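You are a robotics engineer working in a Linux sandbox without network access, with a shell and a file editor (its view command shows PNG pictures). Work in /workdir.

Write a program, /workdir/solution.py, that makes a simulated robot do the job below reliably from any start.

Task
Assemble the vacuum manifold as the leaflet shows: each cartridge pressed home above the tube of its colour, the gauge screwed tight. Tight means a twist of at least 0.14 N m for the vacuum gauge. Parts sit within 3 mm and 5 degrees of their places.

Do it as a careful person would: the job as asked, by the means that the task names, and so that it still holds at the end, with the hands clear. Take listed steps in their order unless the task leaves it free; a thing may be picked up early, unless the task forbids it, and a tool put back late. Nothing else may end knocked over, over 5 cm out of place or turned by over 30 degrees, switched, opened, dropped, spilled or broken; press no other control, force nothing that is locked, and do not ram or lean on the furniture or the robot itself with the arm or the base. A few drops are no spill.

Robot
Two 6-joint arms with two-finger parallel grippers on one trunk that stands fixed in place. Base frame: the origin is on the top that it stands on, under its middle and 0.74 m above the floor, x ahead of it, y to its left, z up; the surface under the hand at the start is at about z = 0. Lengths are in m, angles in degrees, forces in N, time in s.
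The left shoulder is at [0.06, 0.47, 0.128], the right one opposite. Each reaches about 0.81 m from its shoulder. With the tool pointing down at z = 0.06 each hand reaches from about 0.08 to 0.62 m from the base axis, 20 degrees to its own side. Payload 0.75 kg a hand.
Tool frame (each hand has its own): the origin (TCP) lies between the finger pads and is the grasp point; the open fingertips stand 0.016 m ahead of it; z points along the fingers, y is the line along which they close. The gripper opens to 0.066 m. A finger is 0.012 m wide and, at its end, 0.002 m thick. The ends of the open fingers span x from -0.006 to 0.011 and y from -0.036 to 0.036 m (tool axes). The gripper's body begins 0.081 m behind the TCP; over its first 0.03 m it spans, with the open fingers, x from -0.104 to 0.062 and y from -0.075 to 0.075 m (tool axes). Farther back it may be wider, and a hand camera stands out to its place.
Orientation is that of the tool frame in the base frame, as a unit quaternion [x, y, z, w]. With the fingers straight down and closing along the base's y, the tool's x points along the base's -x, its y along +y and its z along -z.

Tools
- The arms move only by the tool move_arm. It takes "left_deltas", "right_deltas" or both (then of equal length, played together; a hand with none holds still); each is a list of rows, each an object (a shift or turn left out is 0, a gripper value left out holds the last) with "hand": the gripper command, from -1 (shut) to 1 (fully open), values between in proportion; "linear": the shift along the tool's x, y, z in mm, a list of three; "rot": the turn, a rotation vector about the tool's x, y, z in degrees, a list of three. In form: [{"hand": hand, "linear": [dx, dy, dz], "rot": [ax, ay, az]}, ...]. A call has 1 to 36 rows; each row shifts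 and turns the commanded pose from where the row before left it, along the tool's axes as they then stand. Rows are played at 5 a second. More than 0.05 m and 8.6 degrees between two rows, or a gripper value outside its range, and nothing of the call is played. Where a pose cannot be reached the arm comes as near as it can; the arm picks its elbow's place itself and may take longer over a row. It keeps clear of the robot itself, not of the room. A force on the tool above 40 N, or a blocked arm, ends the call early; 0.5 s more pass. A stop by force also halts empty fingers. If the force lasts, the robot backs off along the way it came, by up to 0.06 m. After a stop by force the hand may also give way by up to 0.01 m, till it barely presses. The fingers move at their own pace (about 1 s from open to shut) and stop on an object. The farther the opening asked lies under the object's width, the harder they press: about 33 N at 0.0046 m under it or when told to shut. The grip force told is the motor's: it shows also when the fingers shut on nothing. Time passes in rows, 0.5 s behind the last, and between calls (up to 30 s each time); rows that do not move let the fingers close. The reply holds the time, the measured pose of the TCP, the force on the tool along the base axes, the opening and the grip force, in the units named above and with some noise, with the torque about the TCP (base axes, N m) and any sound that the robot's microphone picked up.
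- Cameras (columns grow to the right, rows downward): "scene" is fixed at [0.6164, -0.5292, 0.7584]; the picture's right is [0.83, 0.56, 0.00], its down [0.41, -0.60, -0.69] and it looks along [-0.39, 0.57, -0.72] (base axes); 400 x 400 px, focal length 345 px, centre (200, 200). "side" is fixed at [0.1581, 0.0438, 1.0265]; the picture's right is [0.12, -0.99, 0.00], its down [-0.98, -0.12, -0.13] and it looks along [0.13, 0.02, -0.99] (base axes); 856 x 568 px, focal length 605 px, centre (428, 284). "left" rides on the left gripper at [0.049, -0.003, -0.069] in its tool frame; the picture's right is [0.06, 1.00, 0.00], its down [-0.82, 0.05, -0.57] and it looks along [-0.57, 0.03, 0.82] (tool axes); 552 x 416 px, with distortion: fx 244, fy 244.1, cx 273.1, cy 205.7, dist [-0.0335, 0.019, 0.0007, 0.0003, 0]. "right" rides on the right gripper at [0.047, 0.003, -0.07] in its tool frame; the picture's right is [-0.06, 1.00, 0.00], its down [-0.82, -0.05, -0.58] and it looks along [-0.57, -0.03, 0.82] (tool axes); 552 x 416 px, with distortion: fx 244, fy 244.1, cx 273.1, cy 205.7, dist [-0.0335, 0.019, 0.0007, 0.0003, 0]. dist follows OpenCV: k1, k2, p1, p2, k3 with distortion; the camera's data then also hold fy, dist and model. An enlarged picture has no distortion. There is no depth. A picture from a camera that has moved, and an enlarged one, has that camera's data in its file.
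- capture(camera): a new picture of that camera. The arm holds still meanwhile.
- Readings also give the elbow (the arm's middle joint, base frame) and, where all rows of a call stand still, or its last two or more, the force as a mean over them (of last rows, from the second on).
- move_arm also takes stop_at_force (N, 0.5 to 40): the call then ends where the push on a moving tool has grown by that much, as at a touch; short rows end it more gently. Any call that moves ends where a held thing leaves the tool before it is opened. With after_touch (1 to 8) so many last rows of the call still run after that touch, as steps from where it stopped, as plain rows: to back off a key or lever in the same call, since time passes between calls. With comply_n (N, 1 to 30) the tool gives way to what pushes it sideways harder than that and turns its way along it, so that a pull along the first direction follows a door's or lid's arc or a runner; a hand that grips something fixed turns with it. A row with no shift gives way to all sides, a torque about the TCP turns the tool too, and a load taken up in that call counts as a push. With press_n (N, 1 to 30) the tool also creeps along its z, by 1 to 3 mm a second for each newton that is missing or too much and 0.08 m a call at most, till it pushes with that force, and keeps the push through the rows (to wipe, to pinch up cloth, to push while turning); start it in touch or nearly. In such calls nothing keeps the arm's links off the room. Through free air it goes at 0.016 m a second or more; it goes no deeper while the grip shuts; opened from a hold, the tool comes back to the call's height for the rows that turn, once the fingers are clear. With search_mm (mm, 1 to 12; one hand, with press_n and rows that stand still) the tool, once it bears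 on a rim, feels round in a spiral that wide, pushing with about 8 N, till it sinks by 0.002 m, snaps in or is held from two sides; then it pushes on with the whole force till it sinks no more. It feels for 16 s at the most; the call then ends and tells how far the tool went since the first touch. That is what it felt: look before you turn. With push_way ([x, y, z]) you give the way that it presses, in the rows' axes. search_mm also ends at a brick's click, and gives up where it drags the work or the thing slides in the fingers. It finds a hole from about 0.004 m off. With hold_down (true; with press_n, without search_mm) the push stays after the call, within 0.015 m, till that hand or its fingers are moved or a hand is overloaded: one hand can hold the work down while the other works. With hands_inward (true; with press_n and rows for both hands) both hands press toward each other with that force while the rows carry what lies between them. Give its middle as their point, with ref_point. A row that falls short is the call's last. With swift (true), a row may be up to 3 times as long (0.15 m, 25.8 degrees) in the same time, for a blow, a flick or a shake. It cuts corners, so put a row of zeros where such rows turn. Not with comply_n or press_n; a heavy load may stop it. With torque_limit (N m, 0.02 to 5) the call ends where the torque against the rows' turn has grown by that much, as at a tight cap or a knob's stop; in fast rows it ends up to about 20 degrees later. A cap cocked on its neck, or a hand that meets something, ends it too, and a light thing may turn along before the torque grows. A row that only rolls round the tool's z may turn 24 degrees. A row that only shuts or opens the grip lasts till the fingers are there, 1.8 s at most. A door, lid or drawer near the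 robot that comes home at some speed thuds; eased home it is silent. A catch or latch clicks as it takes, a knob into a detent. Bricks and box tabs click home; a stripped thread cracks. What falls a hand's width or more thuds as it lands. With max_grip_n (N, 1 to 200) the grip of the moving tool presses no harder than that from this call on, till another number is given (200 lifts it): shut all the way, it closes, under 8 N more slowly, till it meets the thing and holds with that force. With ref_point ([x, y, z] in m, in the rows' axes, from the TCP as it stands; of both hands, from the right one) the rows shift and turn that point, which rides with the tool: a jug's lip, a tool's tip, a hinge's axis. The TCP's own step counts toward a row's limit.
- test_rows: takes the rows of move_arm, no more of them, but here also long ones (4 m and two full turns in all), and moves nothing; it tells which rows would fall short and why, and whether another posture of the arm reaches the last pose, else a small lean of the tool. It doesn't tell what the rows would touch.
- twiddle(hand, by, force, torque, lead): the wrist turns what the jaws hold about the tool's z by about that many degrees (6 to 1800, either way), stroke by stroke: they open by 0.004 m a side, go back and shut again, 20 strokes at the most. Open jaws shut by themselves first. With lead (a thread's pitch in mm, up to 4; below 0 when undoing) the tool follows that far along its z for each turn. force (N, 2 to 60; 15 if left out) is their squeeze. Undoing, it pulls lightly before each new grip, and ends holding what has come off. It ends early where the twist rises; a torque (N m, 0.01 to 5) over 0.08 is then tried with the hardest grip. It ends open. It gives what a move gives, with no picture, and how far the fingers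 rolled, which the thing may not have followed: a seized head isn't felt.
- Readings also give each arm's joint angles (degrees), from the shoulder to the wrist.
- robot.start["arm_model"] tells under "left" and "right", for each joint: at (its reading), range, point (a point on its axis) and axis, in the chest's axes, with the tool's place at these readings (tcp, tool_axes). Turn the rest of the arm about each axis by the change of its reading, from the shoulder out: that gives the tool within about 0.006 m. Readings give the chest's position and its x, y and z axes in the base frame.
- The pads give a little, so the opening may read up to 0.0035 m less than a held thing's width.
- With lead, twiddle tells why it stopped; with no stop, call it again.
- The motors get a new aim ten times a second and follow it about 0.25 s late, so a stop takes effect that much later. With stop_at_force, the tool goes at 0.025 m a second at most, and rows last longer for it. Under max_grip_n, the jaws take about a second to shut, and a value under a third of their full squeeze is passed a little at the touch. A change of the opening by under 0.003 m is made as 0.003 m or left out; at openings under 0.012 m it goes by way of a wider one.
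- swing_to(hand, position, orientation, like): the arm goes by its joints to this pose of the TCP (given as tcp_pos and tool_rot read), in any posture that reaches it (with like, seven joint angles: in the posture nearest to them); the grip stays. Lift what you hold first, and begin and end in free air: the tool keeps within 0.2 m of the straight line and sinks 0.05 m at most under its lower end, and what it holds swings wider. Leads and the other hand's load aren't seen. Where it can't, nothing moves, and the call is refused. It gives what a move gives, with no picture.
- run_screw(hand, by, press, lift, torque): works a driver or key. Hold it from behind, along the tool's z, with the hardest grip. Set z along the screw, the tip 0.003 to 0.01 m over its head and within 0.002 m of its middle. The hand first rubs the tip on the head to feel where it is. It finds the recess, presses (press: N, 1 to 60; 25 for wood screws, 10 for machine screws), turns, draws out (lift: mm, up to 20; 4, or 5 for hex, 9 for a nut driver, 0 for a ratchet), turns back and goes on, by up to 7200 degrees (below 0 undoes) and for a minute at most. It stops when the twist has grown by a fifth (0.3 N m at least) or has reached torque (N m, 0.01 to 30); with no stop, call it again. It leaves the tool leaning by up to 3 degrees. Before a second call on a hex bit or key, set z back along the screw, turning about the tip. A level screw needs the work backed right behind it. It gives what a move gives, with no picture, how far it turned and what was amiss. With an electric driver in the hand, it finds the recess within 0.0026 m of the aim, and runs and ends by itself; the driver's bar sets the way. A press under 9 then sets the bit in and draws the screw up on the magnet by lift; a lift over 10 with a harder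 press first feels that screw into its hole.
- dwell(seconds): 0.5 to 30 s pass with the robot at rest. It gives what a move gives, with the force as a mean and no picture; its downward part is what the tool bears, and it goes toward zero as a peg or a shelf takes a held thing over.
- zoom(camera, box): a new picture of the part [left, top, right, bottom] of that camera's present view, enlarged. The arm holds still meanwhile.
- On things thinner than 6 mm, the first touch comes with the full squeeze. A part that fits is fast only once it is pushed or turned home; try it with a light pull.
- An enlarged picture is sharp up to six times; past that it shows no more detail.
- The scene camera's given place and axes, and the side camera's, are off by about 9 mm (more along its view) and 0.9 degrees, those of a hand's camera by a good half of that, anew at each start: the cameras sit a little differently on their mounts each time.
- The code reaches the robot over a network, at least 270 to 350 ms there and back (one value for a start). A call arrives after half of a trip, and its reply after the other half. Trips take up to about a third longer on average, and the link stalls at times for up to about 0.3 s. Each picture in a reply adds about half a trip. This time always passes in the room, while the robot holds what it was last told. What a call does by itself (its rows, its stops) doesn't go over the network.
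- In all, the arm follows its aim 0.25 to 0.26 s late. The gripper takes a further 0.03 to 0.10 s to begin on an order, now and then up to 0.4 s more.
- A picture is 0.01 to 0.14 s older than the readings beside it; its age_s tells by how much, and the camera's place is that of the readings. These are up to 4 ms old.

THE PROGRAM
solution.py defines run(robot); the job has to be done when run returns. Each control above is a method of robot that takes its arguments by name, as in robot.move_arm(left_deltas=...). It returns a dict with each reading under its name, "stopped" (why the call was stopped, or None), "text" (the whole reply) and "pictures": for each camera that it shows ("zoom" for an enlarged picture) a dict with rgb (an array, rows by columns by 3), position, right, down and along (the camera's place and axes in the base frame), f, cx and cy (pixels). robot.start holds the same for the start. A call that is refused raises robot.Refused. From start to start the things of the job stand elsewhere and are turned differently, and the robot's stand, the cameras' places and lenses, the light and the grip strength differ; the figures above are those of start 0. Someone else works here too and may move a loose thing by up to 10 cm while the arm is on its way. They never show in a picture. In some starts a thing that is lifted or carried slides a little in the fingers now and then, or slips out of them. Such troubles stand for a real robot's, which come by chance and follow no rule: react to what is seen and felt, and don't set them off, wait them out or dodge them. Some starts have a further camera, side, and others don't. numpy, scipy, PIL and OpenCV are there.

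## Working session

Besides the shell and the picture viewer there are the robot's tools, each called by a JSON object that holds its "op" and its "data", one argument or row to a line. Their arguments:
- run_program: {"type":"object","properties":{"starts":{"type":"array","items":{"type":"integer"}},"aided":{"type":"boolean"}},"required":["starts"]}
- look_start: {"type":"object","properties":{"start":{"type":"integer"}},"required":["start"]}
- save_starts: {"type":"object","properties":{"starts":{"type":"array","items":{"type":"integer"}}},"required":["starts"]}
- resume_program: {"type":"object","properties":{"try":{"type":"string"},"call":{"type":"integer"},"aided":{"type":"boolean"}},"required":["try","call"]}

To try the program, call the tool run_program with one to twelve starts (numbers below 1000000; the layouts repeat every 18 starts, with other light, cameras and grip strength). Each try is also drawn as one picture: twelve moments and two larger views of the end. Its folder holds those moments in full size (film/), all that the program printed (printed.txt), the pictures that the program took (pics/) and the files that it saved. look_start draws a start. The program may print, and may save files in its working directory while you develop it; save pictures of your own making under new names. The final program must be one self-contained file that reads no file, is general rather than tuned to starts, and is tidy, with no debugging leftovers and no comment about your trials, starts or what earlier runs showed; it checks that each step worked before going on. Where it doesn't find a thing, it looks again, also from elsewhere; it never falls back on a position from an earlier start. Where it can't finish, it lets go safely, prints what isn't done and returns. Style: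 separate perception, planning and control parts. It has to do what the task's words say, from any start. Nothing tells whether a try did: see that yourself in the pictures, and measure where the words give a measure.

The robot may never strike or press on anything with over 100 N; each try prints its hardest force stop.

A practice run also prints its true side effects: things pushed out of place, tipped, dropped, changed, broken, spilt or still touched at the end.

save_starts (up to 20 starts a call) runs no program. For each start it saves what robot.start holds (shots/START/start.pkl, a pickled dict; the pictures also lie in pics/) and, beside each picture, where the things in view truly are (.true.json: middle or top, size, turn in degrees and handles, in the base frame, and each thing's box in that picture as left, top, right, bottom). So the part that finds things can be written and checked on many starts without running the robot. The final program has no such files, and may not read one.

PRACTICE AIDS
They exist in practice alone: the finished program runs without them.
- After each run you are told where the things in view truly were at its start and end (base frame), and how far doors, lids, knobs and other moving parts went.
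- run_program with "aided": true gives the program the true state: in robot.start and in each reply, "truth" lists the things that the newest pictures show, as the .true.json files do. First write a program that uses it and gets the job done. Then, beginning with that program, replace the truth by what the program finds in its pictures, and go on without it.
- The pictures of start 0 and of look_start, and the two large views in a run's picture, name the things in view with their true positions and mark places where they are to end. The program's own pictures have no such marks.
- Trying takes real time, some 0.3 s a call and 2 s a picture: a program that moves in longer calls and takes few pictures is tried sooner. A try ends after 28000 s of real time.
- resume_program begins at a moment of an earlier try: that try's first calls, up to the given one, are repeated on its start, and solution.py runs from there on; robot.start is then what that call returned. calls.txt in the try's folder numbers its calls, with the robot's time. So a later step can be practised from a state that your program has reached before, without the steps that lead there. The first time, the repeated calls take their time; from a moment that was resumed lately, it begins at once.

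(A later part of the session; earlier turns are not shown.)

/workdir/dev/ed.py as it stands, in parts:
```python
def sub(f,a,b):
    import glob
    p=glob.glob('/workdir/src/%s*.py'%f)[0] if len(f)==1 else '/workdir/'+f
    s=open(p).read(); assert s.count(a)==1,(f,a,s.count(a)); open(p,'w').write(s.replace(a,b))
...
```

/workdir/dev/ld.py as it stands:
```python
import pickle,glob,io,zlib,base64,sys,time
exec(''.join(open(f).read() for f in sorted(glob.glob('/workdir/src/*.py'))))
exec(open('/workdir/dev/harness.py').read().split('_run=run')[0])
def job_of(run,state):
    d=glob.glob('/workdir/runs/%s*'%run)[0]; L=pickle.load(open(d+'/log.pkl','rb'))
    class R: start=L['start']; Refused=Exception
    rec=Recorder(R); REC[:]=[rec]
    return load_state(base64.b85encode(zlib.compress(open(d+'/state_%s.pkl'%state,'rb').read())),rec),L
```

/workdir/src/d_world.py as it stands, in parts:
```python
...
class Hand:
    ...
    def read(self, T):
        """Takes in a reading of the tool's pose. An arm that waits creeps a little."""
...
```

```bash
cd /workdir; ls; ls src dev; grep -n "LID" src/*.py | head -50; cat dev/f4.py
```

```text
dev
pics
runs
shots
solution.py
src
src_bak_021
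src_bak_024
src_bak_026
src_bak_039
start0
dev:
build.py
calib0.pkl
calib1.pkl
calib_main.py
calib_main2.py
colours.pkl
common.py
dist.py
drops.py
ed.py
exp_c.py
exp_fr.py
exp_g.py
exp_g2.py
exp_g3.py
exp_stiff.py
f1.py
f2.py
f3.py
f4.py
faces.py
finger.pkl
fit0.py
harness.py
held.pkl
held.py
held2.py
held3.py
held4.py
j1.py
j2.py
j3.py
j4.py
j5.py
j6.py
lay.py
layouts.py
ld.py
lint.py
m.py
main_a.py
main_survey.py
mc.py
mc2.py
mc3.py
mc_cart.pkl
mc_lid.pkl
mc_rack.pkl
moves.pkl
n.sh
oor.py
oor2.py
p1.py
p2.py
r1.py
r2.py
replay.py
s2.py
shots.py
sightings.pkl
st1.py
sum.py
t1.py
t10.py
t11.py
t12.py
t13.py
t14.py
t15.py
t16.py
t17.py
t18.py
t2.py
t3.py
t4.py
t5.py
t6.py
t7.py
t8.py
t9.py
tankviews.pkl
u1.py
u10.py
u11.py
u12.py
u13.py
u14.py
u2.py
u3.py
u4.py
u5.py
u6.py
u7.py
u8.py
u9.py
v1.py
v10.py
v11.py
v2.py
v3.py
v4.py
v5.py
v6.py
v7.py
v8.py
v9.py
w1.py
w2.py
x_self.py

src:
a_geometry.py
b_shapes.py
c_vision.py
d_world.py
e_eyes.py
f_planning.py
g_transfers.py
h_control.py
i_scout.py
j_handling.py
k_job.py
src/b_shapes.py:140:LID = joined([
src/g_transfers.py:36:LID_GRASPS = (grasps((4, 0, 15), 58, 4.5, (0, 180), range(-40, 41, 10))
src/j_handling.py:7:IN_HAND, SLID_IN_HAND = spread_of((2, 0.4, 2), (0.8, 3, 0.8)), spread_of((7, 1, 7), (5, 12, 2))
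src/j_handling.py:85:        swung = [(hand, Placement(pose(PAD) @ turn(EY * swing * DEG) @ held, SLID_IN_HAND, PAD))
src/k_job.py:25:LID_RESTS = [np.eye(4), rolled(31.6, 180), rolled(31, 147), rolled(31, -147), rolled(29, 90), rolled(29, -90)]
src/k_job.py:35:        self.lid = Thing("lid", LID, LID_RESTS, LID_GRASPS)
exec(open('/workdir/dev/ld.py').read())
exec('def load_log'+open('/workdir/dev/replay.py').read().split('def load_log')[1].split('def true_poses')[0])
def views(run,lo,hi):
    L=load_log('/workdir/runs/'+run); P={i+1:p for i,_,_,_,p in pics_of(L)}
    for e in L['notes']:
        if e[0]=='shot' and lo<=e[1]<=hi and 'lid' in e[4]:
            v=View(P[e[1]]); v.clear=np.unpackbits(e[10])[:v.clear.size].reshape(v.clear.shape); v.classify(e[6])
            yield e[1],v,inverse(e[3])@e[4]['lid'],e[4]
def q(shape,v,T,poses):
    at=poses['lid']; others=(TABLE_TOP+TANK.placed(poses['tank'])).placed(inverse(at))
    f=fit_shape(v,lambda T:outline_of(shape,others,inverse(T)[:3,3],at[2,:3],1/v.focal),T,np.diag(spread_of(2,1.5)**2),np.random.default_rng(0),0.6)
    return f.quality if f else 0

def lid(x,y,z0,z1,c): return box(100,29,(z1,18),WHITE)+box(x,y,(z0,z1),c)+LID[3:]
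V=list(views('040_start80',3,25))
U=[]
for run in ('039_start72','039_start75','039_start78','039_start81'):
    n=open('/workdir/runs/%s/notes.txt'%run).read().split('\n'); a=int([l for l in n if 'STATE blue_tube' in l][0].split()[0]); b=int([l for l in n if 'STATE lid' in l][0].split()[0])
    U+=list(views(run,a,b))+list(views(run,b+100,b+140))
base=np.array([q(LID[:2]+LID[3:],v,T,p) for n,v,T,p in U]); U=[u for u,b in zip(U,base) if b>0.45]; base=base[base>0.45]; print(len(U),base.mean())
for a in [(93.5,22.5,0,8,ANY),(92.5,21.5,2,8,BLACK),(92.5,21.5,0,6,BLACK),(92.5,21.5,0.5,7,BLACK),(92.5,21.5,1,7,BLACK),(92.5,21.5,1,8,BLACK)]:
    u=np.array([q(lid(*a),v,T,p) for n,v,T,p in U])
    print(a,np.array([q(lid(*a),v,T,p) for n,v,T,p in V]).round(2).tolist(),'upright %.3f min %.2f'%(u.mean(),u.min()),np.sort(u-base)[[0,1,2,-3,-2,-1]].round(2).tolist(),flush=True)
```

```bash
cd /workdir; cat src/b_shapes.py; cat dev/ed.py; cat dev/build.py
```

```text
# =============================================================================
# Shapes: the things of the job as boxes and round rods (sizes in mm, z up from the foot)
# =============================================================================

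# PALE is white that may be shaded, ANY may have any colour, VAGUE has no edge to go by, and GLASS hides nothing.
TABLE, WHITE, PALE, GREY, BLACK, DARK, WOOD, BRASS, RED, YELLOW, BLUE, ANY, VAGUE, GLASS = range(14)


class Solids:
    """Boxes and round rods, each with a frame at its middle, half sizes and a colour."""

    def __init__(self, frames, halves, rounds, colours):
        self.frames, self.halves, self.rounds, self.colours = frames, halves, rounds, colours

    def fields(self):
        return self.frames, self.halves, self.rounds, self.colours

    def __len__(self):
        return len(self.frames)

    def __add__(self, other):
        return Solids(*(np.concatenate(pair) for pair in zip(self.fields(), other.fields())))

    def __getitem__(self, chosen):
        return Solids(*(field[chosen] for field in self.fields()))

    def placed(self, T):
        return Solids(T @ self.frames, self.halves, self.rounds, self.colours)

    def corners(self):
        signs = np.array(list(itertools.product((-1, 1), repeat=3)))
        return np.vstack([apply(T, signs * half) for T, half in zip(self.frames, self.halves)])

    def surface(self):
        """Points along the edges, to stand for the solids where room is checked."""
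        points = self.edges(EX, 0.012)[0]
        return points[np.unique((points / 0.008).round(), axis=0, return_index=True)[1]]

    def local(self, points):
        return (points[None] - self.frames[:, None, :3, 3]) @ self.frames[:, :3, :3]

    def distances(self, points):
        """The signed distance of each point from the nearest solid."""
        p = np.abs(self.local(points))
        p[self.rounds, :, 0] = np.hypot(p[self.rounds, :, 0], p[self.rounds, :, 1])
        p[self.rounds, :, 1] = -1
        x, y, z = (p - self.halves[:, None]).transpose(2, 0, 1)
        outside = np.sqrt(np.maximum(x, 0) ** 2 + np.maximum(y, 0) ** 2 + np.maximum(z, 0) ** 2)
        return (outside + np.minimum(np.maximum(np.maximum(x, y), z), 0)).min(0)

    def cast(self, eye, targets):
        """For rays from the eye to the targets: the share of the way to the first hit, the solid
        that is hit, and the normal there (zero on a rod's round side)."""
        o = self.local(eye[None])
        d = (targets - eye)[None] @ self.frames[:, :3, :3] + 1e-12
        middle, half = -o / d, np.abs(self.halves[:, None] / d)
        near, far = middle - half, middle + half
        r = self.rounds
        a, b = (d[r, :, :2] ** 2).sum(2), (d[r, :, :2] * o[r, :, :2]).sum(2)
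        square = b * b - a * ((o[r, :, :2] ** 2).sum(2) - self.halves[r, :1] ** 2)
        root = np.where(square > 0, np.sqrt(np.abs(square)), -a)
        near[r, :, 0] = near[r, :, 1] = (-b - root) / a
        far[r, :, 0] = far[r, :, 1] = (-b + root) / a
        enter = np.maximum(np.maximum(near[..., 0], near[..., 1]), near[..., 2])
        leave = np.minimum(np.minimum(far[..., 0], far[..., 1]), far[..., 2])
        enter[(enter >= leave) | (enter <= 0)] = np.inf
        index, rays = enter.argmin(0), np.arange(len(targets))
        axis = near[index, rays].argmax(1)
        normal = -np.sign(d[index, rays, axis])[:, None] * self.frames[index, :3, axis]
        return enter[index, rays], index, normal * ~(r[index] & (axis < 2))[:, None]

    def edges(self, eye, spacing):
        """Points along all edges and along the rods' outlines as seen from the eye, with tangents."""
        found = []
        for T, half, is_round in zip(self.frames, self.halves, self.rounds):
            if is_round:
                count = max(14, int(2 * np.pi * half[0] / spacing))
                angles = np.arange(count) * 2 * np.pi / count
                ring = np.column_stack([np.cos(angles), np.sin(angles), np.zeros(count)])
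                ends = (1, -1) if half[2] > 0.1 * MM else (1,)
                pieces = [(ring * half[0] + EZ * half[2] * s, np.cross(EZ, ring)) for s in ends]
                x, y, _ = apply(inverse(T), eye)
                spread = np.arccos(min(1, half[0] / max(np.hypot(x, y), 1e-9)))
                for angle in np.arctan2(y, x) + np.array([spread, -spread]):
                    side = half[0] * np.array([np.cos(angle), np.sin(angle), 0])
                    pieces.append(segment(side - EZ * half[2], side + EZ * half[2], spacing))
            else:
                pieces = []
                for axis, s, t in itertools.product(range(3), (1, -1), (1, -1)):
                    end = half * np.roll([1, s, t], axis)
                    pieces.append(segment(end * np.roll([-1, 1, 1], axis), end, spacing))
            found += [(apply(T, points), tangents @ T[:3, :3].T) for points, tangents in pieces]
        return np.vstack([p for p, _ in found]), np.vstack([t for _, t in found])


def segment(a, b, spacing):
    count = int(np.linalg.norm(b - a) / spacing + 0.3)
    shares = (np.arange(count)[:, None] + 0.5) / max(count, 1)
    return a + (b - a) * shares, np.tile(unit(b - a), (count, 1))


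def box(x, y, z, colour, is_round=False):
    """x, y and z are (from, to), or a half size about zero."""
    ends = np.array([(-s, s) if np.isscalar(s) else s for s in (x, y, z)], float) * MM
    return Solids(pose(ends.mean(1))[None], np.diff(ends).T / 2, np.array([is_round]), np.array([colour]))


def rod(x, y, radius, z, colour):
    return box((x - radius, x + radius), (y - radius, y + radius), z, colour, True)


def disc(x, y, radius, z, colour=ANY):
    """A round mark on a top face, such as the mouth of a hole."""
    return rod(x, y, radius, (z - 0.02, z + 0.02), colour)


def joined(parts):
    return functools.reduce(operator.add, parts)


PLACES = {RED: -68, YELLOW: -34, BLUE: 0}
STAND_SLOTS = [(-80, -30), (-30, -30), (20, -30)]
SOCKET_X = 70

TABLE_AREA = np.array([[-0.04, -0.60], [0.76, 0.60]])
TABLE_TOP = box(*TABLE_AREA.T / MM, (-30, 0), TABLE)
POLE = rod(0, 0, 55, (0, 40), DARK) + rod(0, 0, 22, (40, 1000), DARK)
TANK = joined([
    box(108, 42, (0.5, 5.5), BLACK),
    box(100, (23.5, 29), (6, 106), GLASS), box(100, (-29, -23.5), (6, 106), GLASS),
    box((94.5, 100), 29, (6, 106), GLASS), box((-100, -94.5), 29, (6, 106), GLASS),
    (rod(0, 0, 9, (100, 108), BRASS) + rod(0, 0, 4.2, (108, 129.5), BRASS)).placed(
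        pose((0, 0, 40 * MM), rotation(EY * 90 * DEG)))])
RACK = joined([
    box(92.5, 21.5, (42, 46), GREY), box(92.5, 21.5, (0, 5), GREY), box(87, 21.45, (5, 5.05), ANY),
    box((-85, 18), 16.5, (5, 13), ANY), box((87, 92.5), 21.5, (5, 42), GREY), box((-92.5, -87), 21.5, (5, 42), GREY),
    box((22.3, 51.7), 4, (46, 83), GREY), *(disc(x, 0, 8.7, 46) for x in PLACES.values())])
LID = joined([
    box(100, 29, (8, 18), WHITE), box(93.5, 22.5, (0, 8), ANY), box(93.4, 22.4, (-0.05, 0), BLACK),
    rod(SOCKET_X, 0, 9.3, (18, 32), BRASS), disc(SOCKET_X, 0, 6.1, 32),
    *(rod(x, 0, 7.1, (18, 30.8), BLACK) for x in PLACES.values())])
STAND = joined([box(110, 55, (0, 32), WOOD), *(disc(x, -y, 8.3, 32) for x, y in STAND_SLOTS)])
GAUGE = joined([rod(0, 0, 21, (19, 38), BLACK), disc(0, 0, 19.3, 38, WHITE), rod(0, 0, 5, (0, 19), BRASS)])
LEAFLET = joined([
    (box(210.5, (0, 0.1), (4, 303), WHITE) + box(210, (0.1, 40), (25, 240), GLASS)).placed(
        pose((0, -97.5 * MM, 0), rotation(EX * -28.8 * DEG))),
    box(210, (-92, 90), (0, 8), GLASS),
    box(200, (0, 1), (0, 265), ANY).placed(pose((0, 96 * MM, 0), rotation(EX * 10 * DEG)))])


def tube_shape(colour):
    return joined([rod(0, 0, 8.15, (3.5, 43.5), WHITE), rod(0, 0, 8.15, (43.5, 74.5), colour),
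                   rod(0, 0, 8.15, (74.5, 75), WHITE), disc(0, 0, 6.76, 75), rod(0, 0, 6, (0, 3.5), VAGUE)])


def cartridge_shape(colour):
    return joined([rod(0, 0, 1.9, (0, 7.8), WHITE), rod(0, 0, 7.75, (7.8, 10.3), VAGUE),
                   rod(0, 0, 7.75, (10.3, 34.5), WHITE), rod(0, 0, 7.75, (34.5, 66.7), colour),
                   rod(0, 0, 7.75, (66.7, 68.8), WHITE), rod(0, 0, 10.6, (68.8, 71), WHITE), disc(0, 0, 6.25, 71)])


# The hand in its tool frame. A finger tapers to its tip; the pad's middle lies a little off the TCP.

PAD_X, TIP_Z, FULL_GAP = 3.4 * MM, 16 * MM, 66 * MM
PAD = np.array([PAD_X, 0, TIP_Z - 5 * MM])


def finger_section(back, gap):
    """A finger's extent in x and y, and its z, this far behind the tip."""
    return ((-1.45 * MM - 0.273 * back, 8.5 * MM + 0.218 * back),
            (gap / 2 + 0.052 * back, gap / 2 + 0.85 * MM + 0.385 * back), TIP_Z - back)


def finger_hulls(gap, margin):
    """The corners of convex bodies that hold the fingers."""
    grow = np.array([-margin, margin])
    blade = [(x, y, z + margin) for xs, ys, z in (finger_section(back, gap) for back in (0, 0.06))
             for x in xs + grow for y in ys + grow]
    root = box((-24, 32), (gap / MM / 2 + 2, gap / MM / 2 + 30), (-64, -42), DARK).corners()
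    return [np.array(body) * [1, side, 1] for body in (blade, root) for side in (1, -1)]


def spheres(points, radius):
    return np.column_stack([points, np.full(len(points), radius)])


def row_of_spheres(a, b, radius, count):
    return spheres(np.linspace(a, b, count), radius)


HAND_BODY = MM * np.vstack([
    row_of_spheres((-10, -66, -90), (-10, 66, -90), 22, 7), row_of_spheres((20, -66, -90), (20, 66, -90), 22, 7),
    row_of_spheres((53, 0, -83), (30, 0, -100), 22, 2), row_of_spheres((0, 0, -125), (0, 0, -165), 48, 2),
    row_of_spheres((-88, -10, -116), (-88, 10, -116), 40, 2), row_of_spheres((-50, 0, -125), (-50, 0, -125), 30, 1)])


@functools.lru_cache(64)
def hand_spheres(gap):
    """Spheres (x, y, z, radius) that stand for the hand: bare points on the blades, then its body."""
    blade = [(x, y, z, 0) for back in np.array([0, 5, 10, 16, 22, 28, 35, 42, 50]) * MM
             for xs, ys, z in [finger_section(back, gap)] for x in np.linspace(*xs, 3) for y in ys]
    root = row_of_spheres((-14 * MM, gap / 2 + 0.016, -0.054), (20 * MM, gap / 2 + 0.016, -0.054), 0.018, 3)
    finger = np.vstack([blade, root])
    return np.vstack([finger, finger * [1, -1, 1, 1], HAND_BODY])


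def arm_spheres(joints):
    """Spheres that stand for an arm's foot and links, given a point on each joint."""
    shoulder, elbow, wrist = joints[1:4]
    return np.vstack([spheres([shoulder - 0.05 * EZ], 0.1), row_of_spheres(shoulder, elbow, 0.045, 6),
                      row_of_spheres(elbow, wrist, 0.045, 7)])


def placed_spheres(T, balls):
    return np.column_stack([apply(T, balls[:, :3]), balls[:, 3]])
def sub(f,a,b):
    import glob
    p=glob.glob('/workdir/src/%s*.py'%f)[0] if len(f)==1 else '/workdir/'+f
    s=open(p).read(); assert s.count(a)==1,(f,a,s.count(a)); open(p,'w').write(s.replace(a,b))
def rep(f,start,end,b):
    """replace from `start` up to (not including) `end` (None: the end of the file)"""
    import glob
    p=glob.glob('/workdir/src/%s*.py'%f)[0] if len(f)==1 else '/workdir/'+f
    s=open(p).read(); assert s.count(start)==1,(f,start,s.count(start)); i=s.index(start); j=len(s) if end is None else s.index(end,i+1)
    open(p,'w').write(s[:i]+b+s[j:])
import glob,sys,zlib,base64
src=''.join(open(f).read() for f in sorted(glob.glob('/workdir/src/*.py')))
def part(m):
    if m.endswith('.pkl'): return 'STATE=%r\n'%base64.b85encode(zlib.compress(open(m,'rb').read()))
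    if '=' in m: return m+'\n'
    return open('/workdir/dev/'+m+'.py').read()
open('/workdir/solution.py','w').write(src+''.join('\n\n'+part(m) for m in sys.argv[1:]))
```

```bash
cd /workdir; grep -n "GLASS\|VAGUE" src/[c-k]*.py; grep -n "def outline_of" -A48 src/c_vision.py; cat src/k_job.py
```

```text
src/c_vision.py:105:    shape = shape[shape.colours != GLASS]
src/c_vision.py:106:    scene = shape + others[others.colours != GLASS]
src/c_vision.py:119:        steep = normal.any(1) & (normal @ up < 0.3) & ~np.isin(scene.colours[index], (BLACK, VAGUE))
src/c_vision.py:123:    return Outline(points, across, *looks)[telling & (colours[0] != colours[1]) & (np.maximum(*colours) < VAGUE)]
src/e_eyes.py:196:        _, index, normal = (band + others[others.colours != GLASS]).cast(camera[:3, 3], points)
src/f_planning.py:97:    return (grazed.any(0) | (solids[solids.colours != GLASS].cast(eye, points)[0] < 0.97)).mean()
102:def outline_of(shape, others, eye, up, pixel_angle):
103-    """The outline of a shape among other solids, all in the shape's frame. Steep flat faces are
104-    lit too unevenly to be told by colour, so their edges count only beside a better face."""
105-    shape = shape[shape.colours != GLASS]
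106-    scene = shape + others[others.colours != GLASS]
107-    distance = np.linalg.norm(shape.frames[0, :3, 3] - eye)
108-    spacing = max(5 * pixel_angle * distance, shape.halves.max() / 30, 1.5 * MM)
109-    points, tangents = shape.edges(eye, spacing)
110-    rays = points - eye
111-    ranges = np.linalg.norm(rays, axis=1)
112-    across = np.cross(rays, tangents) / ranges[:, None]
113-    seen = ((1 - scene.cast(eye, points)[0]) * ranges < 0.6 * MM) & (np.linalg.norm(across, axis=1) > 0.2)
114-    points, across, ranges = points[seen], unit(across[seen]), ranges[seen]
115-    shaded = scene.rounds & (scene.colours == WHITE) & (scene.frames[:, :3, 2] @ up > 0.7)
116-    colours, looks, telling = [], [], np.zeros(len(points), bool)
117-    for side in (-1, 1):
118-        reach, index, normal = scene.cast(eye, points + side * across * (pixel_angle * ranges)[:, None])
119-        steep = normal.any(1) & (normal @ up < 0.3) & ~np.isin(scene.colours[index], (BLACK, VAGUE))
120-        colours.append(np.where(steep | np.isinf(reach), ANY, scene.colours[index]))
121-        looks.append(np.where(shaded[index] & (colours[-1] == WHITE), PALE, colours[-1]))
122-        telling |= (index < len(shape)) & (colours[-1] != ANY)
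123-    return Outline(points, across, *looks)[telling & (colours[0] != colours[1]) & (np.maximum(*colours) < VAGUE)]
124-
125-
126-def finger_outline(gap, eye):
127-    """The three edges that frame each fingertip, as the hand's own camera sees them."""
128-    def corner(back, i, j):
129-        xs, ys, z = finger_section(back * MM, gap)
130-        return np.array([xs[i], ys[j], z])
131-
132-    pieces = [segment(corner(*a), corner(*b), spacing * MM) for a, b, spacing in (
133-        ((3, 1, 1), (33, 1, 1), 2.3), ((0, 1, 0), (0, 0, 0), 1.4), ((4, 0, 0), (40, 0, 0), 2.7))]
134-    sides = np.array([[1, 1, 1], [1, -1, 1]])
135-    points, tangents = (np.vstack([piece[k] * side for side in sides for piece in pieces]) for k in (0, 1))
136-    core = np.column_stack([0 * points[:, 0], np.sign(points[:, 1]) * (gap / 2 + 4 * MM), 0 * points[:, 0]])
137-    across = unit(np.cross(points - eye, tangents))
138-    across *= np.sign((across * (points - core)).sum(1, keepdims=True))
139-    return Outline(points, across, np.full(len(points), DARK), np.full(len(points), ANY))
140-
141-
142-def in_picture(view, outline, T):
143-    """The outline's pixels, the way across its edges there, and how a twist of the shape moves them that way."""
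144-    P = apply(T, outline.points)
145-    pixels = view.project(P)
146-    plane = outline.across @ T[:3, :3].T
147-    lean = np.linalg.norm(plane[:, :2], axis=1, keepdims=True)
148-    gain = view.focal / (np.maximum(P[:, 2:], 1e-3) * lean)
149-    return pixels, plane[:, :2] / lean, gain * np.hstack([outline.across, np.cross(outline.points, outline.across)])
150-


# =============================================================================
# The job, in the leaflet's order: rack, tubes, lid, gauge, cartridges
# =============================================================================

COLOUR_NAMES = {RED: "red", YELLOW: "yellow", BLUE: "blue"}


def lying(radius, middle, slope=0.0):
    """A round thing on its side: its axis rises by the slope and is `radius` high at `middle` (mm)."""
    return pose((0, 0, radius * MM), rotation(EY * (90 - slope) * DEG)) @ pose((0, 0, -middle * MM))


def rolled(height, roll):
    return pose((0, 0, height * MM), rotation(EX * roll * DEG))


def at(x, y, z):
    return pose(np.array([x, y, z]) * MM)


# The ways in which a thing can come to rest on the table, the usual one first.
RACK_RESTS = [np.eye(4), rolled(21.5, 90), rolled(21.5, -90), at(0, 0, 72.1) @ turn(EY * -162.1 * DEG)]
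LID_RESTS = [np.eye(4), rolled(31.6, 180), rolled(31, 147), rolled(31, -147), rolled(29, 90), rolled(29, -90)]
GAUGE_RESTS = [lying(3.8, 0, 40), lying(21, 28), lying(0, 38, -90)]


class Job:
    ATTEMPTS = 10

    def __init__(self, robot):
        self.tank, self.stand = Thing("tank", TANK), Thing("stand", STAND)
        self.rack = Thing("rack", RACK, RACK_RESTS, RACK_GRASPS)
        self.lid = Thing("lid", LID, LID_RESTS, LID_GRASPS)
        self.leaflet = Thing("leaflet", LEAFLET, exactness=0.1)
        self.gauge = Thing("gauge", GAUGE, GAUGE_RESTS, GAUGE_GRASPS, is_round=True)
        self.tubes = {colour: Thing(name + " tube", tube_shape(colour), [lying(8, 50)], TUBE_GRASPS, is_round=True)
                      for colour, name in COLOUR_NAMES.items()}
        self.cartridges = {colour: Thing(name + " cartridge", cartridge_shape(colour), [lying(9, 36, 2.6)],
                                         CARTRIDGE_GRASPS, is_round=True) for colour, name in COLOUR_NAMES.items()}
        self.sites = {
            self.rack: Site(self.tank, at(0, 0, 14.3), depth=92 * MM, fall=6 * MM),
            **{self.tubes[c]: Site(self.rack, at(x, 0, 5), depth=41 * MM, fall=24 * MM) for c, x in PLACES.items()},
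            self.lid: Site(self.tank, at(0, 0, 100), depth=6 * MM),
            self.gauge: Site(self.lid, at(SOCKET_X, 0, 26), depth=6 * MM),
            **{self.cartridges[c]: Site(self.lid, at(x, 0, 21.5), depth=9.6 * MM, snaps=True)
               for c, x in PLACES.items()}}
        self.screwed_in = Site(self.lid, at(SOCKET_X, 0, 22))
        self.stand_sites, self.done = {}, []
        self.world = World([Hand(name, robot.start) for name in ("left", "right")], [
            self.lid, self.stand, self.rack, self.tank, *self.cartridges.values(), self.gauge, *self.tubes.values(),
            self.leaflet])
        self.body = Body(robot, self.world)
        self.scout = Scout(Eyes(robot, self.world), self.body)

    def survey(self):
        shots = self.scout.survey([self.lid, self.stand, self.rack, self.tank],
                                  [self.leaflet, *self.cartridges.values()])
        for thing in (self.stand, self.tank, self.rack, self.lid):
            self.locate(thing)
        self.read_stand(shots)

    def read_stand(self, shots):
        """Puts the gauge and the tubes on the stand, the tubes in the order that the pictures support best."""
        slots = [Site(self.stand, at(x, y, 4), depth=28 * MM, fall=10 * MM) for x, y in STAND_SLOTS]
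        bands = [tube_shape(RED)[1:2].placed(slot.pose()) for slot in slots]
        seen = [[self.scout.eyes.hues(shot, band, self.world.solids()) for shot in shots] for band in bands]
        order = max(itertools.permutations(PLACES),
                    key=lambda order: sum(hues[colour] for colour, row in zip(order, seen) for hues in row))
        self.stand_sites = {self.tubes[colour]: slot for colour, slot in zip(order, slots)}
        self.stand_sites[self.gauge] = Site(self.stand, at(75, 0, 21), depth=11 * MM)
        for thing, site in self.stand_sites.items():
            thing.put(self.stand, site.local, spread_of(1.2, 1.5))

    def locate(self, thing):
        """Searches for whatever is lost of a thing and of what it rests on."""
        for member in thing.family():
            if member.placement is None:
                sites = [sites[member] for sites in (self.stand_sites, self.sites) if member in sites]
                self.scout.find(member, sites)

    def relays(self, thing):
        if thing in self.stand_sites and self.stand.known():
            yield self.stand_sites[thing]
        yield from free_sites(self.world, thing, self.scout.rng)

    def put_aside(self, thing):
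        for site in itertools.islice(self.relays(thing), 300):
            placing = Placing(self.scout, thing, site)
            if placing.access and placing.access.cost < 2:
                return placing.run()
        raise Trouble(f"there is no place to put the {thing.name} down")

    def bring(self, thing):
        """Works on a thing until it is seen to sit in its place."""
        site, troubles = self.sites[thing], []
        while len(troubles) < self.ATTEMPTS:
            try:
                self.locate(site.parent)
                self.locate(thing)
                if site.holds(thing):
                    return
                self.transfer(thing, site)
                if not site.holds(thing):
                    troubles.append(f"the {thing.name} does not sit in its place")
            except Trouble as trouble:
                troubles.append(str(trouble))
        raise Trouble(troubles[-1])

    def transfer(self, thing, site):
        goal = site
        if not isinstance(thing.parent, Hand):
            plan = plan_transfer(self.world, thing, site, self.relays(thing), self.scout.rng)
            if plan is None:
                self.scout.verify(thing)
                self.scout.verify(self.tank)
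                raise Trouble(f"no hand can bring the {thing.name} to its place")
            _, access, goal = plan
            Handling(self.scout, access.hand, thing).take(access)
        try:
            if isinstance(goal, Meeting):
                Receiving(self.scout, thing, goal).run()
                goal = site
            Placing(self.scout, thing, goal).run()
        except Trouble:
            if isinstance(thing.parent, Hand) and self.tank.known():
                self.put_aside(thing)
            raise

    def screw_in_gauge(self):
        reason = "the gauge does not get tight"
        for _ in range(3):
            try:
                self.locate(self.gauge)
                if self.gauge.parent is not self.lid:
                    self.bring(self.gauge)
                stroke = plan_stroke(self.world, self.gauge)
                if stroke and Screwing(self.scout, self.gauge, stroke).run() and self.screwed_in.holds(self.gauge):
                    return
            except Trouble as trouble:
                reason = str(trouble)
        raise Trouble(reason)

    def assemble(self):
        self.survey()
        for thing in self.sites:
            self.bring(thing)
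            if thing is self.gauge:
                self.screw_in_gauge()
            self.done.append(thing)
        self.check_cartridges()

    def check_cartridges(self):
        """A last look, for a cartridge may have been disturbed while its neighbour went in."""
        self.scout.inspect(list(self.cartridges.values()))
        loose = [thing for thing in self.cartridges.values() if not self.sites[thing].holds(thing)]
        self.done = [thing for thing in self.done if thing not in loose]
        for thing in loose:
            self.bring(thing)
            self.done.append(thing)

    def withdraw(self):
        """Puts down whatever is held and takes both hands away."""
        for hand in self.world.hands * 3:
            with contextlib.suppress(Trouble):
                if self.world.held_by(hand):
                    self.put_aside(self.world.held_by(hand))
        for hand in self.world.hands * 2:
            with contextlib.suppress(Trouble):
                self.body.park(hand)


def run(robot):
    job = Job(robot)
    try:
        job.assemble()
        print("The manifold is assembled.")
    except (Trouble, robot.Refused, np.linalg.LinAlgError) as reason:
        left = ", ".join(thing.name for thing in job.sites if thing not in job.done)
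        print(f"Stopped: {reason}. Not done: {left or 'the last check'}.")
    finally:
        job.withdraw()
```

```bash
cd /workdir; export OMP_NUM_THREADS=1 OPENBLAS_NUM_THREADS=1; python3 - <<'E'
exec(open('dev/ed.py').read())
sub('b',"box(100, 29, (8, 18), WHITE), box(93.5, 22.5, (0, 8), ANY), box(93.4, 22.4, (-0.05, 0), BLACK),","box(100, 29, (8, 18), WHITE), box(92.5, 21.5, (2, 8), BLACK), box(93.5, 22.5, (0, 8), GLASS),")
E
grep -n "\.colours" src/[c-k]*.py; python3 dev/lint.py; python3 dev/build.py harness runs/039_start80/state_blue_tube.pkl 'LOSE="lid"' HAND=0 p1; cat dev/p1.py
```

```text
src/c_vision.py:105:    shape = shape[shape.colours != GLASS]
src/c_vision.py:106:    scene = shape + others[others.colours != GLASS]
src/c_vision.py:115:    shaded = scene.rounds & (scene.colours == WHITE) & (scene.frames[:, :3, 2] @ up > 0.7)
src/c_vision.py:119:        steep = normal.any(1) & (normal @ up < 0.3) & ~np.isin(scene.colours[index], (BLACK, VAGUE))
src/c_vision.py:120:        colours.append(np.where(steep | np.isinf(reach), ANY, scene.colours[index]))
src/e_eyes.py:164:        parts = thing.shape[thing.shape.colours < ANY].placed(fit.T)
src/e_eyes.py:196:        _, index, normal = (band + others[others.colours != GLASS]).cast(camera[:3, 3], points)
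src/e_eyes.py:212:        band = thing.shape[np.isin(thing.shape.colours, list(PLACES))].placed(T)
src/e_eyes.py:215:        hues, alike = self.hues(shot, band, others), others[others.colours == band.colours[0]]
src/e_eyes.py:218:        return hues[band.colours[0]] >= max(0.15, *hues.values())
src/f_planning.py:97:    return (grazed.any(0) | (solids[solids.colours != GLASS].cast(eye, points)[0] < 0.97)).mean()
once: ['__add__']
attrs never read: []
unused in extend {'parent'}
unused in approach {'blind'}
def prepare(job):
    th=next(t for t in job.world.things if t.name==LOSE)
    hand=job.world.hands[HAND]
    th.lose(); th.last_pose=shifted(th.last_pose,np.r_[hand.pose()[:2,3]-th.last_pose[:2,3],0])
    for t in list(job.sites)[len(job.done)+2:]: del job.sites[t]
```

{"op": "resume_program", "data": {
  "try": "039_start80",
  "call": 187
}}

```text
start 80: the program ran to its end; ended at 465 s after 40 calls; force stops 0; side effects: none; picture: runs/041_start80/film.png
truly, at the start (base frame, m): manifold tank middle [0.328, 0.063, 0.053], turned 94.0 degrees; collection rack middle [0.447, 0.372, 0.042], turned -101.0 degrees; manifold lid middle [0.076, 0.207, 0.016], turned -120.0 degrees; red collection tube middle [0.223, -0.18, 0.042], turned -94.0 degrees; yellow collection tube middle [0.22, -0.23, 0.042], turned -94.0 degrees; blue collection tube middle [0.226, -0.13, 0.042], turned -94.0 degrees; vacuum gauge middle [0.246, -0.287, 0.04], turned -94.0 degrees; red cartridge middle [0.444, 0.075, 0.009], turned 96.0 degrees; yellow cartridge middle [0.449, -0.258, 0.009], turned -170.0 degrees; blue cartridge middle [0.384, -0.156, 0.009], turned -50.0 degrees; cartridge stand middle [0.251, -0.212, 0.016], turned -94.0 degrees;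 leaflet middle [0.602, 0.009, 0.133], turned -90.0 degrees
truly, at the end (base frame, m): manifold tank middle [0.328, 0.063, 0.053], turned 94.0 degrees; collection rack middle [0.327, 0.053, 0.056], turned 94.0 degrees; manifold lid middle [0.328, 0.053, 0.116], turned 94.0 degrees; red collection tube middle [0.33, -0.014, 0.057], turned -146.0 degrees; yellow collection tube middle [0.328, 0.019, 0.057], turned -147.0 degrees; blue collection tube middle [0.326, 0.054, 0.057], turned 164.0 degrees; vacuum gauge middle [0.246, -0.288, 0.04], turned -93.0 degrees; red cartridge middle [0.444, 0.075, 0.009], turned 96.0 degrees; yellow cartridge middle [0.449, -0.258, 0.009], turned -170.0 degrees; blue cartridge middle [0.384, -0.156, 0.009], turned -50.0 degrees; glassware stand middle [0.165, -0.83, 0.017], turned -90.0 degrees; cartridge stand middle [0.25, -0.214, 0.016], turned -93.0 degrees
```

```bash
cd /workdir; cat runs/041_start80/printed.txt | tail -20; tail -3 runs/040_start80/calls.txt; tail -3 runs/041_start80/calls.txt; cat runs/041_start80/notes.txt | cut -c1-170 | tail -60; python3 dev/build.py harness
```

```text
257 506.0 s move_arm
258 506.3 s test_rows
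259 510.5 s move_arm
225 460.6 s move_arm
226 460.9 s test_rows
227 464.7 s move_arm
  0 STATE blue_tube
  0 FIND lid t=373
  3   l see stand q0.79 n104 moved [-0.3 -0.9  1.7] [-0.2  0.1  0. ]
  3   l MISS tank q0.28 n76
  3   l see red cartridge q0.77 n65 moved [0.2 0.2 0.3] [ 0.  -0.   0.1]
  3   l see yellow cartridge q0.65 n66 moved [-0.1 -0.1  0.2] [-0. -0. -0.]
  3   l see blue cartridge q0.61 n51 moved [-0.1  0.1 -0.4] [0. 0. 0.]
  3   l see leaflet q0.96 n70 moved [ 0.1 -0.   0.1] [-0. -0. -0.]
  3   l MISS tank q0.31 n76
  3   discover lid False 
  4   choose lid 0  
  4 VERIFY lid t=376
  7   l see lid q0.81 n266 moved [-1.2  0.1 -0.4] [-0.1 -0.4  0. ]
  7 TAKE left lid t=412 lean 0 open 66 cost 0.9
 10   l see lid q0.87 n188 moved [ 0.9 -0.6  0.1] [-0.1 -0.1 -0.1]
 11   slide 37: off [ 1.1 -0.8 -1.7] 0.3° F [ 12.4 -15.3   3.1]
 12   l see lid q0.70 n182 moved [-0.3 -0.5 -0.3] [-0.1  0.   0.1]
 13   slide 2: off [ 0.8 -0.7 -0.8] 0.1° F [ 10.3 -15.    3.6]
 14   slide 19: off [-0.1 -0.7  0.5] 0.2° F [ 10.  -14.1   2.3]
 15   grip 0 -> 57.4 33.0
 16   slide 35: off [-1.2  1.1 -2.7] 0.7° F [-0.3 -0.2 -7.4]
 17   choose lid 0 slid [ 1.1  0.1 -0. ] [0.3 0.3 0. ] 
 17 PUT lid on tank t=430 h 0 open 66 cost 0.3
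 20   choose lid 0 slid [-0.2  0.  -0.2] [ 0.1 -0.  -0. ] 
 21   WATCH
 24   r see tank q0.73 n66 moved [-0.7  1.5  0.9] [0.2 0.  0.1]
 24   r see rack q0.56 n44 moved [-0.2 -0.2 -0.6] [ 0. -0. -0.]
 24   r MISS red tube q0.43 n60
 24   r see lid q0.74 n142 moved [-1.5 -0.5  0.9] [ 0.5 -0.   0. ]
 25   slide 11: off [-0.5  0.4 -0.9] 0.1° F [ 10.  -15.2  -0.4]
 26   l see lid q0.75 n164 moved [ 0.  0. -0.] [-0.1 -0.   0. ]
 27   r see tank q0.57 n120 moved [ 0.2 -0.1 -0.8] [-0.1 -0.  -0.1]
 27   r see rack q0.51 n74 moved [-0.1  0.   0. ] [-0.  0. -0.]
 27   r MISS red tube q0.40 n91
 27   r see lid q0.69 n233 moved [0.6 1.  0.5] [0.3 0.  0.1]
 27   foot [-0.6 -0.1 12.9] tilt [ 0.3 -0.1] doubt 0.70 
 28   slide 13: off [1.  0.2 4.3] 0.6° F [ 2.  -1.9  3.7]
 29   slide 4: off [ 0.1  1.4 -0.5] 0.2° F [-2.1  2.   1.9]
 30   l see lid q0.75 n168 moved [ 0.   0.  -0.1] [-0.1 -0.  -0. ]
 31   r see tank q0.59 n103 moved [-0.  -0.  -0.5] [-0. -0. -0.]
 31   r MISS rack q0.48 n60
 31   r MISS red tube q0.49 n40
 31   r see lid q0.72 n215 moved [0.1 0.5 0.2] [ 0.2 -0.   0.1]
 31   foot [-0.6  0.3 -0.1] tilt [ 0.2 -0.3] doubt 0.69 
 31   IN -0.1 + 0.6
 32   slide 0: off [ 0.8  1.8 -0.2] 0.1° F [-2.3  2.6 -3. ]
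 33   grip 66 -> 66.0 0.0
 34   slide 60: off [0.4 0.6 3.5] 0.4° F [-5.6  8.8 -5.4]
 35   l see lid q0.84 n186 moved [-0.6  1.  -0.6] [0.3 0.2 0. ]
 36   r see tank q0.59 n103 moved [-0.1  0.1 -0.2] [-0. -0. -0.]
 36   r see rack q0.52 n60 moved [-0.1  0.   0.1] [-0.  0.  0.]
 36   r MISS red tube q0.44 n40
 36   r see lid q0.75 n243 moved [-0.1  0.2  0.2] [0.1 0.  0. ]
 36   foot [-0.7  1.2 -0.3] tilt [ 0.4 -0.4] doubt 0.64 
 36 PLACED lid [-0.7  1.2 -0.3] tilt [ 0.4 -0.4] 
 36 STATE lid
 40 END t=465
```

```bash
cd /workdir; head -30 runs/040_start80/notes.txt | cut -c1-150; grep -n "STATE\|TAKE\|PUT\|LOST\|FIND" runs/039_start80/notes.txt | head -30; sed -n 180,190p runs/040_start80/calls.txt; sed -n 180,190p runs/041_start80/calls.txt; sed -n 180,190p runs/039_start80/calls.txt
```

```text
  0 STATE blue_tube
  0 FIND lid t=372
  3   l see stand q0.84 n103 moved [-0.3 -0.9  1.7] [-0.2  0.1  0. ]
  3   l see tank q0.76 n92 moved [0.6 0.  0.3] [ 0.  -0.1 -0.1]
  3   l see red cartridge q0.78 n67 moved [-0.2  0.  -0.4] [-0.   0.1  0.1]
  3   l see yellow cartridge q0.59 n64 moved [-0.  -0.1  0.3] [-0. -0.  0.]
  3   l see blue cartridge q0.68 n49 moved [-0.1  0.1 -0.4] [ 0.   0.  -0.1]
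  3   l see leaflet q0.98 n58 moved [0.  0.  0.1] [-0. -0. -0.]
  3   discover lid True [195.5   6.8  31.6] [128.3 126.2  -0. ]
  3 VERIFY lid t=375
  8   r see lid q0.53 n612 moved [-1.4  1.4 -1.1] [0.  0.2 0. ]
  8 TAKE right lid t=390 lean 170 open 66 cost 0.0
 11   r MISS lid q0.42 n499
 11   r MISS lid q0.48 n500
 12   r MISS lid q0.45 n547
 12   r MISS lid q0.48 n547
 12 VERIFY lid t=398
 17   l see lid q0.52 n612 moved [ 1.2  0.  -1.5] [ 0.1 -0.1 -0.2]
 22   r MISS lid q0.42 n501
 22   r MISS lid q0.44 n502
 23   r MISS lid q0.46 n547
 23   r MISS lid q0.48 n549
 24   slide 37: off [ 0.6 -0.3  0.4] 0.2° F [1.2 0.5 3.2]
 25   r MISS lid q0.45 n489
 25   r MISS lid q0.47 n550
 26   slide 22: off [1.4 0.3 0.3] 0.3° F [0.4 0.5 3.4]
 27   grip 0 -> 57.5 32.1
 28   slide 35: off [-1.4 -2.9 -6.6] 1.3° F [ 0.4  1.  -7.7]
 29   choose lid 0 slid [ 3.6 -0.7  2.5] [ 0.   1.7 -1.2] [0.192, -0.001, 0.043] z[0.027, 0.059] yaw89.0 tilt180
 29 RECEIVE left t=431 lean 0 [array([ 57.,  16., 119., 139.,  81.,  28.]), array([ 68., -13., 114.,  17.,  24., -23.])]
1: 35 STATE survey
2: 35 TAKE left rack t=63 lean 0 open 52 cost 0.0
12: 48 PUT rack on tank t=97 h 0 open 44 cost 0.1
48: 72 STATE rack
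49: 72 TAKE right red tube t=137 lean -10 open 38 cost 0.0
59: 83 PUT red tube on rack t=166 h 0 open 20 cost 0.6
102:107 STATE red_tube
103:107 TAKE right yellow tube t=205 lean -20 open 38 cost 0.0
114:119 PUT yellow tube on rack t=235 h 0 open 30 cost 0.9
163:141 STATE yellow_tube
164:141 TAKE left blue tube t=271 lean -20 open 38 cost 0.0
175:153 PUT blue tube on rack t=304 h 0 open 20 cost 0.4
227:174 STATE blue_tube
228:174 TAKE left lid t=339 lean 0 open 66 cost 0.1
236:185 PUT lid on tank t=364 h 0 open 66 cost 0.3
239:187 FIND lid t=372
315:259 FIND lid t=550
375:323 FIND lid t=694
577:498 FIND lid t=1143
787:687 FIND lid t=1663
991:870 FIND lid t=2139
1192:1051 FIND lid t=2644
1382:1210 FIND lid t=3072
1602:1417 FIND lid t=3621
180 357.1 s move_arm
181 357.4 s zoom
182 360.1 s move_arm
183 362.0 s move_arm
184 364.2 s move_arm
185 364.5 s capture
186 365.2 s test_rows
187 372.3 s move_arm
188 373.1 s test_rows
189 375.2 s move_arm
190 375.5 s capture
180 357.1 s move_arm
181 357.4 s zoom
182 360.1 s move_arm
183 362.0 s move_arm
184 364.2 s move_arm
185 364.5 s capture
186 365.2 s test_rows
187 372.7 s move_arm
188 373.5 s test_rows
189 375.9 s move_arm
190 376.2 s capture
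180 357.1 s move_arm
181 357.4 s zoom
182 360.1 s move_arm
183 362.0 s move_arm
184 364.2 s move_arm
185 364.5 s capture
186 365.2 s test_rows
187 372.3 s move_arm
188 372.8 s test_rows
189 375.0 s move_arm
190 375.3 s capture
```

View /workdir/runs/041_start80/film.png

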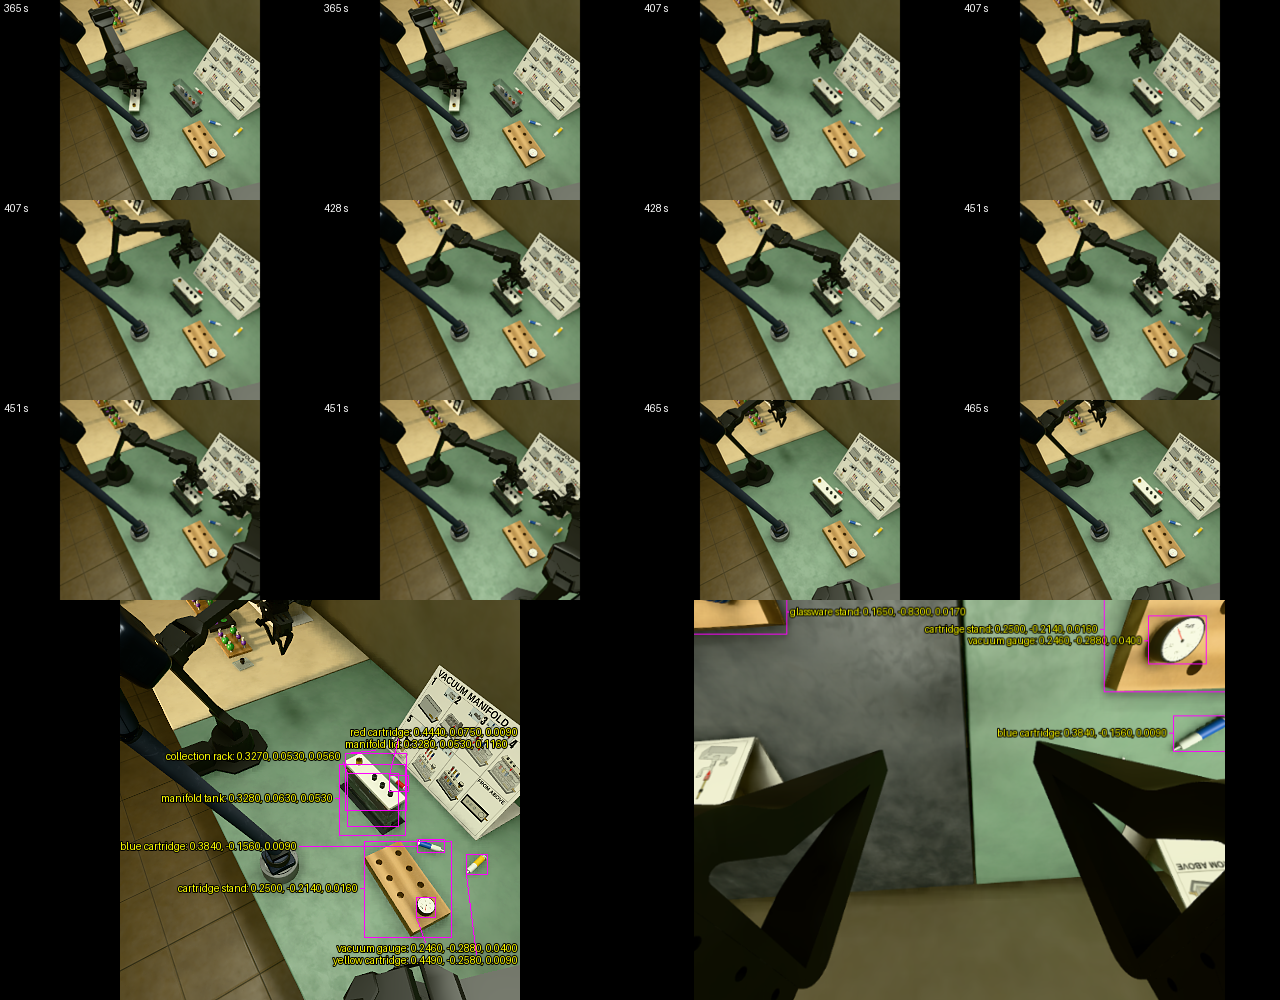

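```bash
cd /workdir; ls runs/041_start80/pics | head -20; ls runs/041_start80/film; cat dev/m.py; sed -n 187,196p runs/041_start80/calls.txt
```

```text
226_left.json
226_left.png
227_zoom.json
227_zoom.png
231_zoom.json
231_zoom.png
234_left.json
234_left.png
236_zoom.json
236_zoom.png
242_left.json
242_left.png
245_left.json
245_left.png
246_left.json
246_left.png
249_right.json
249_right.png
251_left.json
251_left.png
00_365s.png
01_365s.png
02_407s.png
03_407s.png
04_407s.png
05_428s.png
06_428s.png
07_451s.png
08_451s.png
09_451s.png
10_465s.png
11_465s.png
import sys,cv2,numpy as np,glob
d=glob.glob('/workdir/runs/%s*'%sys.argv[1])[0]; cols=int(sys.argv[2]); k=float(sys.argv[3])
ims=[cv2.resize(cv2.imread('%s/v%03d.jpg'%(d,int(n))),None,fx=k,fy=k,interpolation=cv2.INTER_AREA) for n in sys.argv[4:] if glob.glob('%s/v%03d.jpg'%(d,int(n)))]
h=max(i.shape[0] for i in ims);w=max(i.shape[1] for i in ims);rows=-(-len(ims)//cols)
m=np.zeros((h*rows,w*cols,3),np.uint8)
for k,i in enumerate(ims): m[k//cols*h:k//cols*h+i.shape[0],k%cols*w:k%cols*w+i.shape[1]]=i
cv2.imwrite('/workdir/pics/t.png',m)
187 372.7 s move_arm
188 373.5 s test_rows
189 375.9 s move_arm
190 376.2 s capture
191 406.6 s zoom
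192 407.9 s test_rows
193 412.4 s move_arm
194 412.7 s zoom
195 414.1 s test_rows
196 418.6 s move_arm
```

```bash
cd /workdir; python3 - <<'E'
import cv2,numpy as np
ims=[cv2.resize(cv2.imread('runs/041_start80/'+f),(500,400)) for f in ('film/00_365s.png','film/02_407s.png','pics/226_left.png','pics/231_zoom.png')]
cv2.imwrite('pics/t.png',np.vstack([np.hstack(ims[:2]),np.hstack(ims[2:])]))
E
```

```text
(no output)
```

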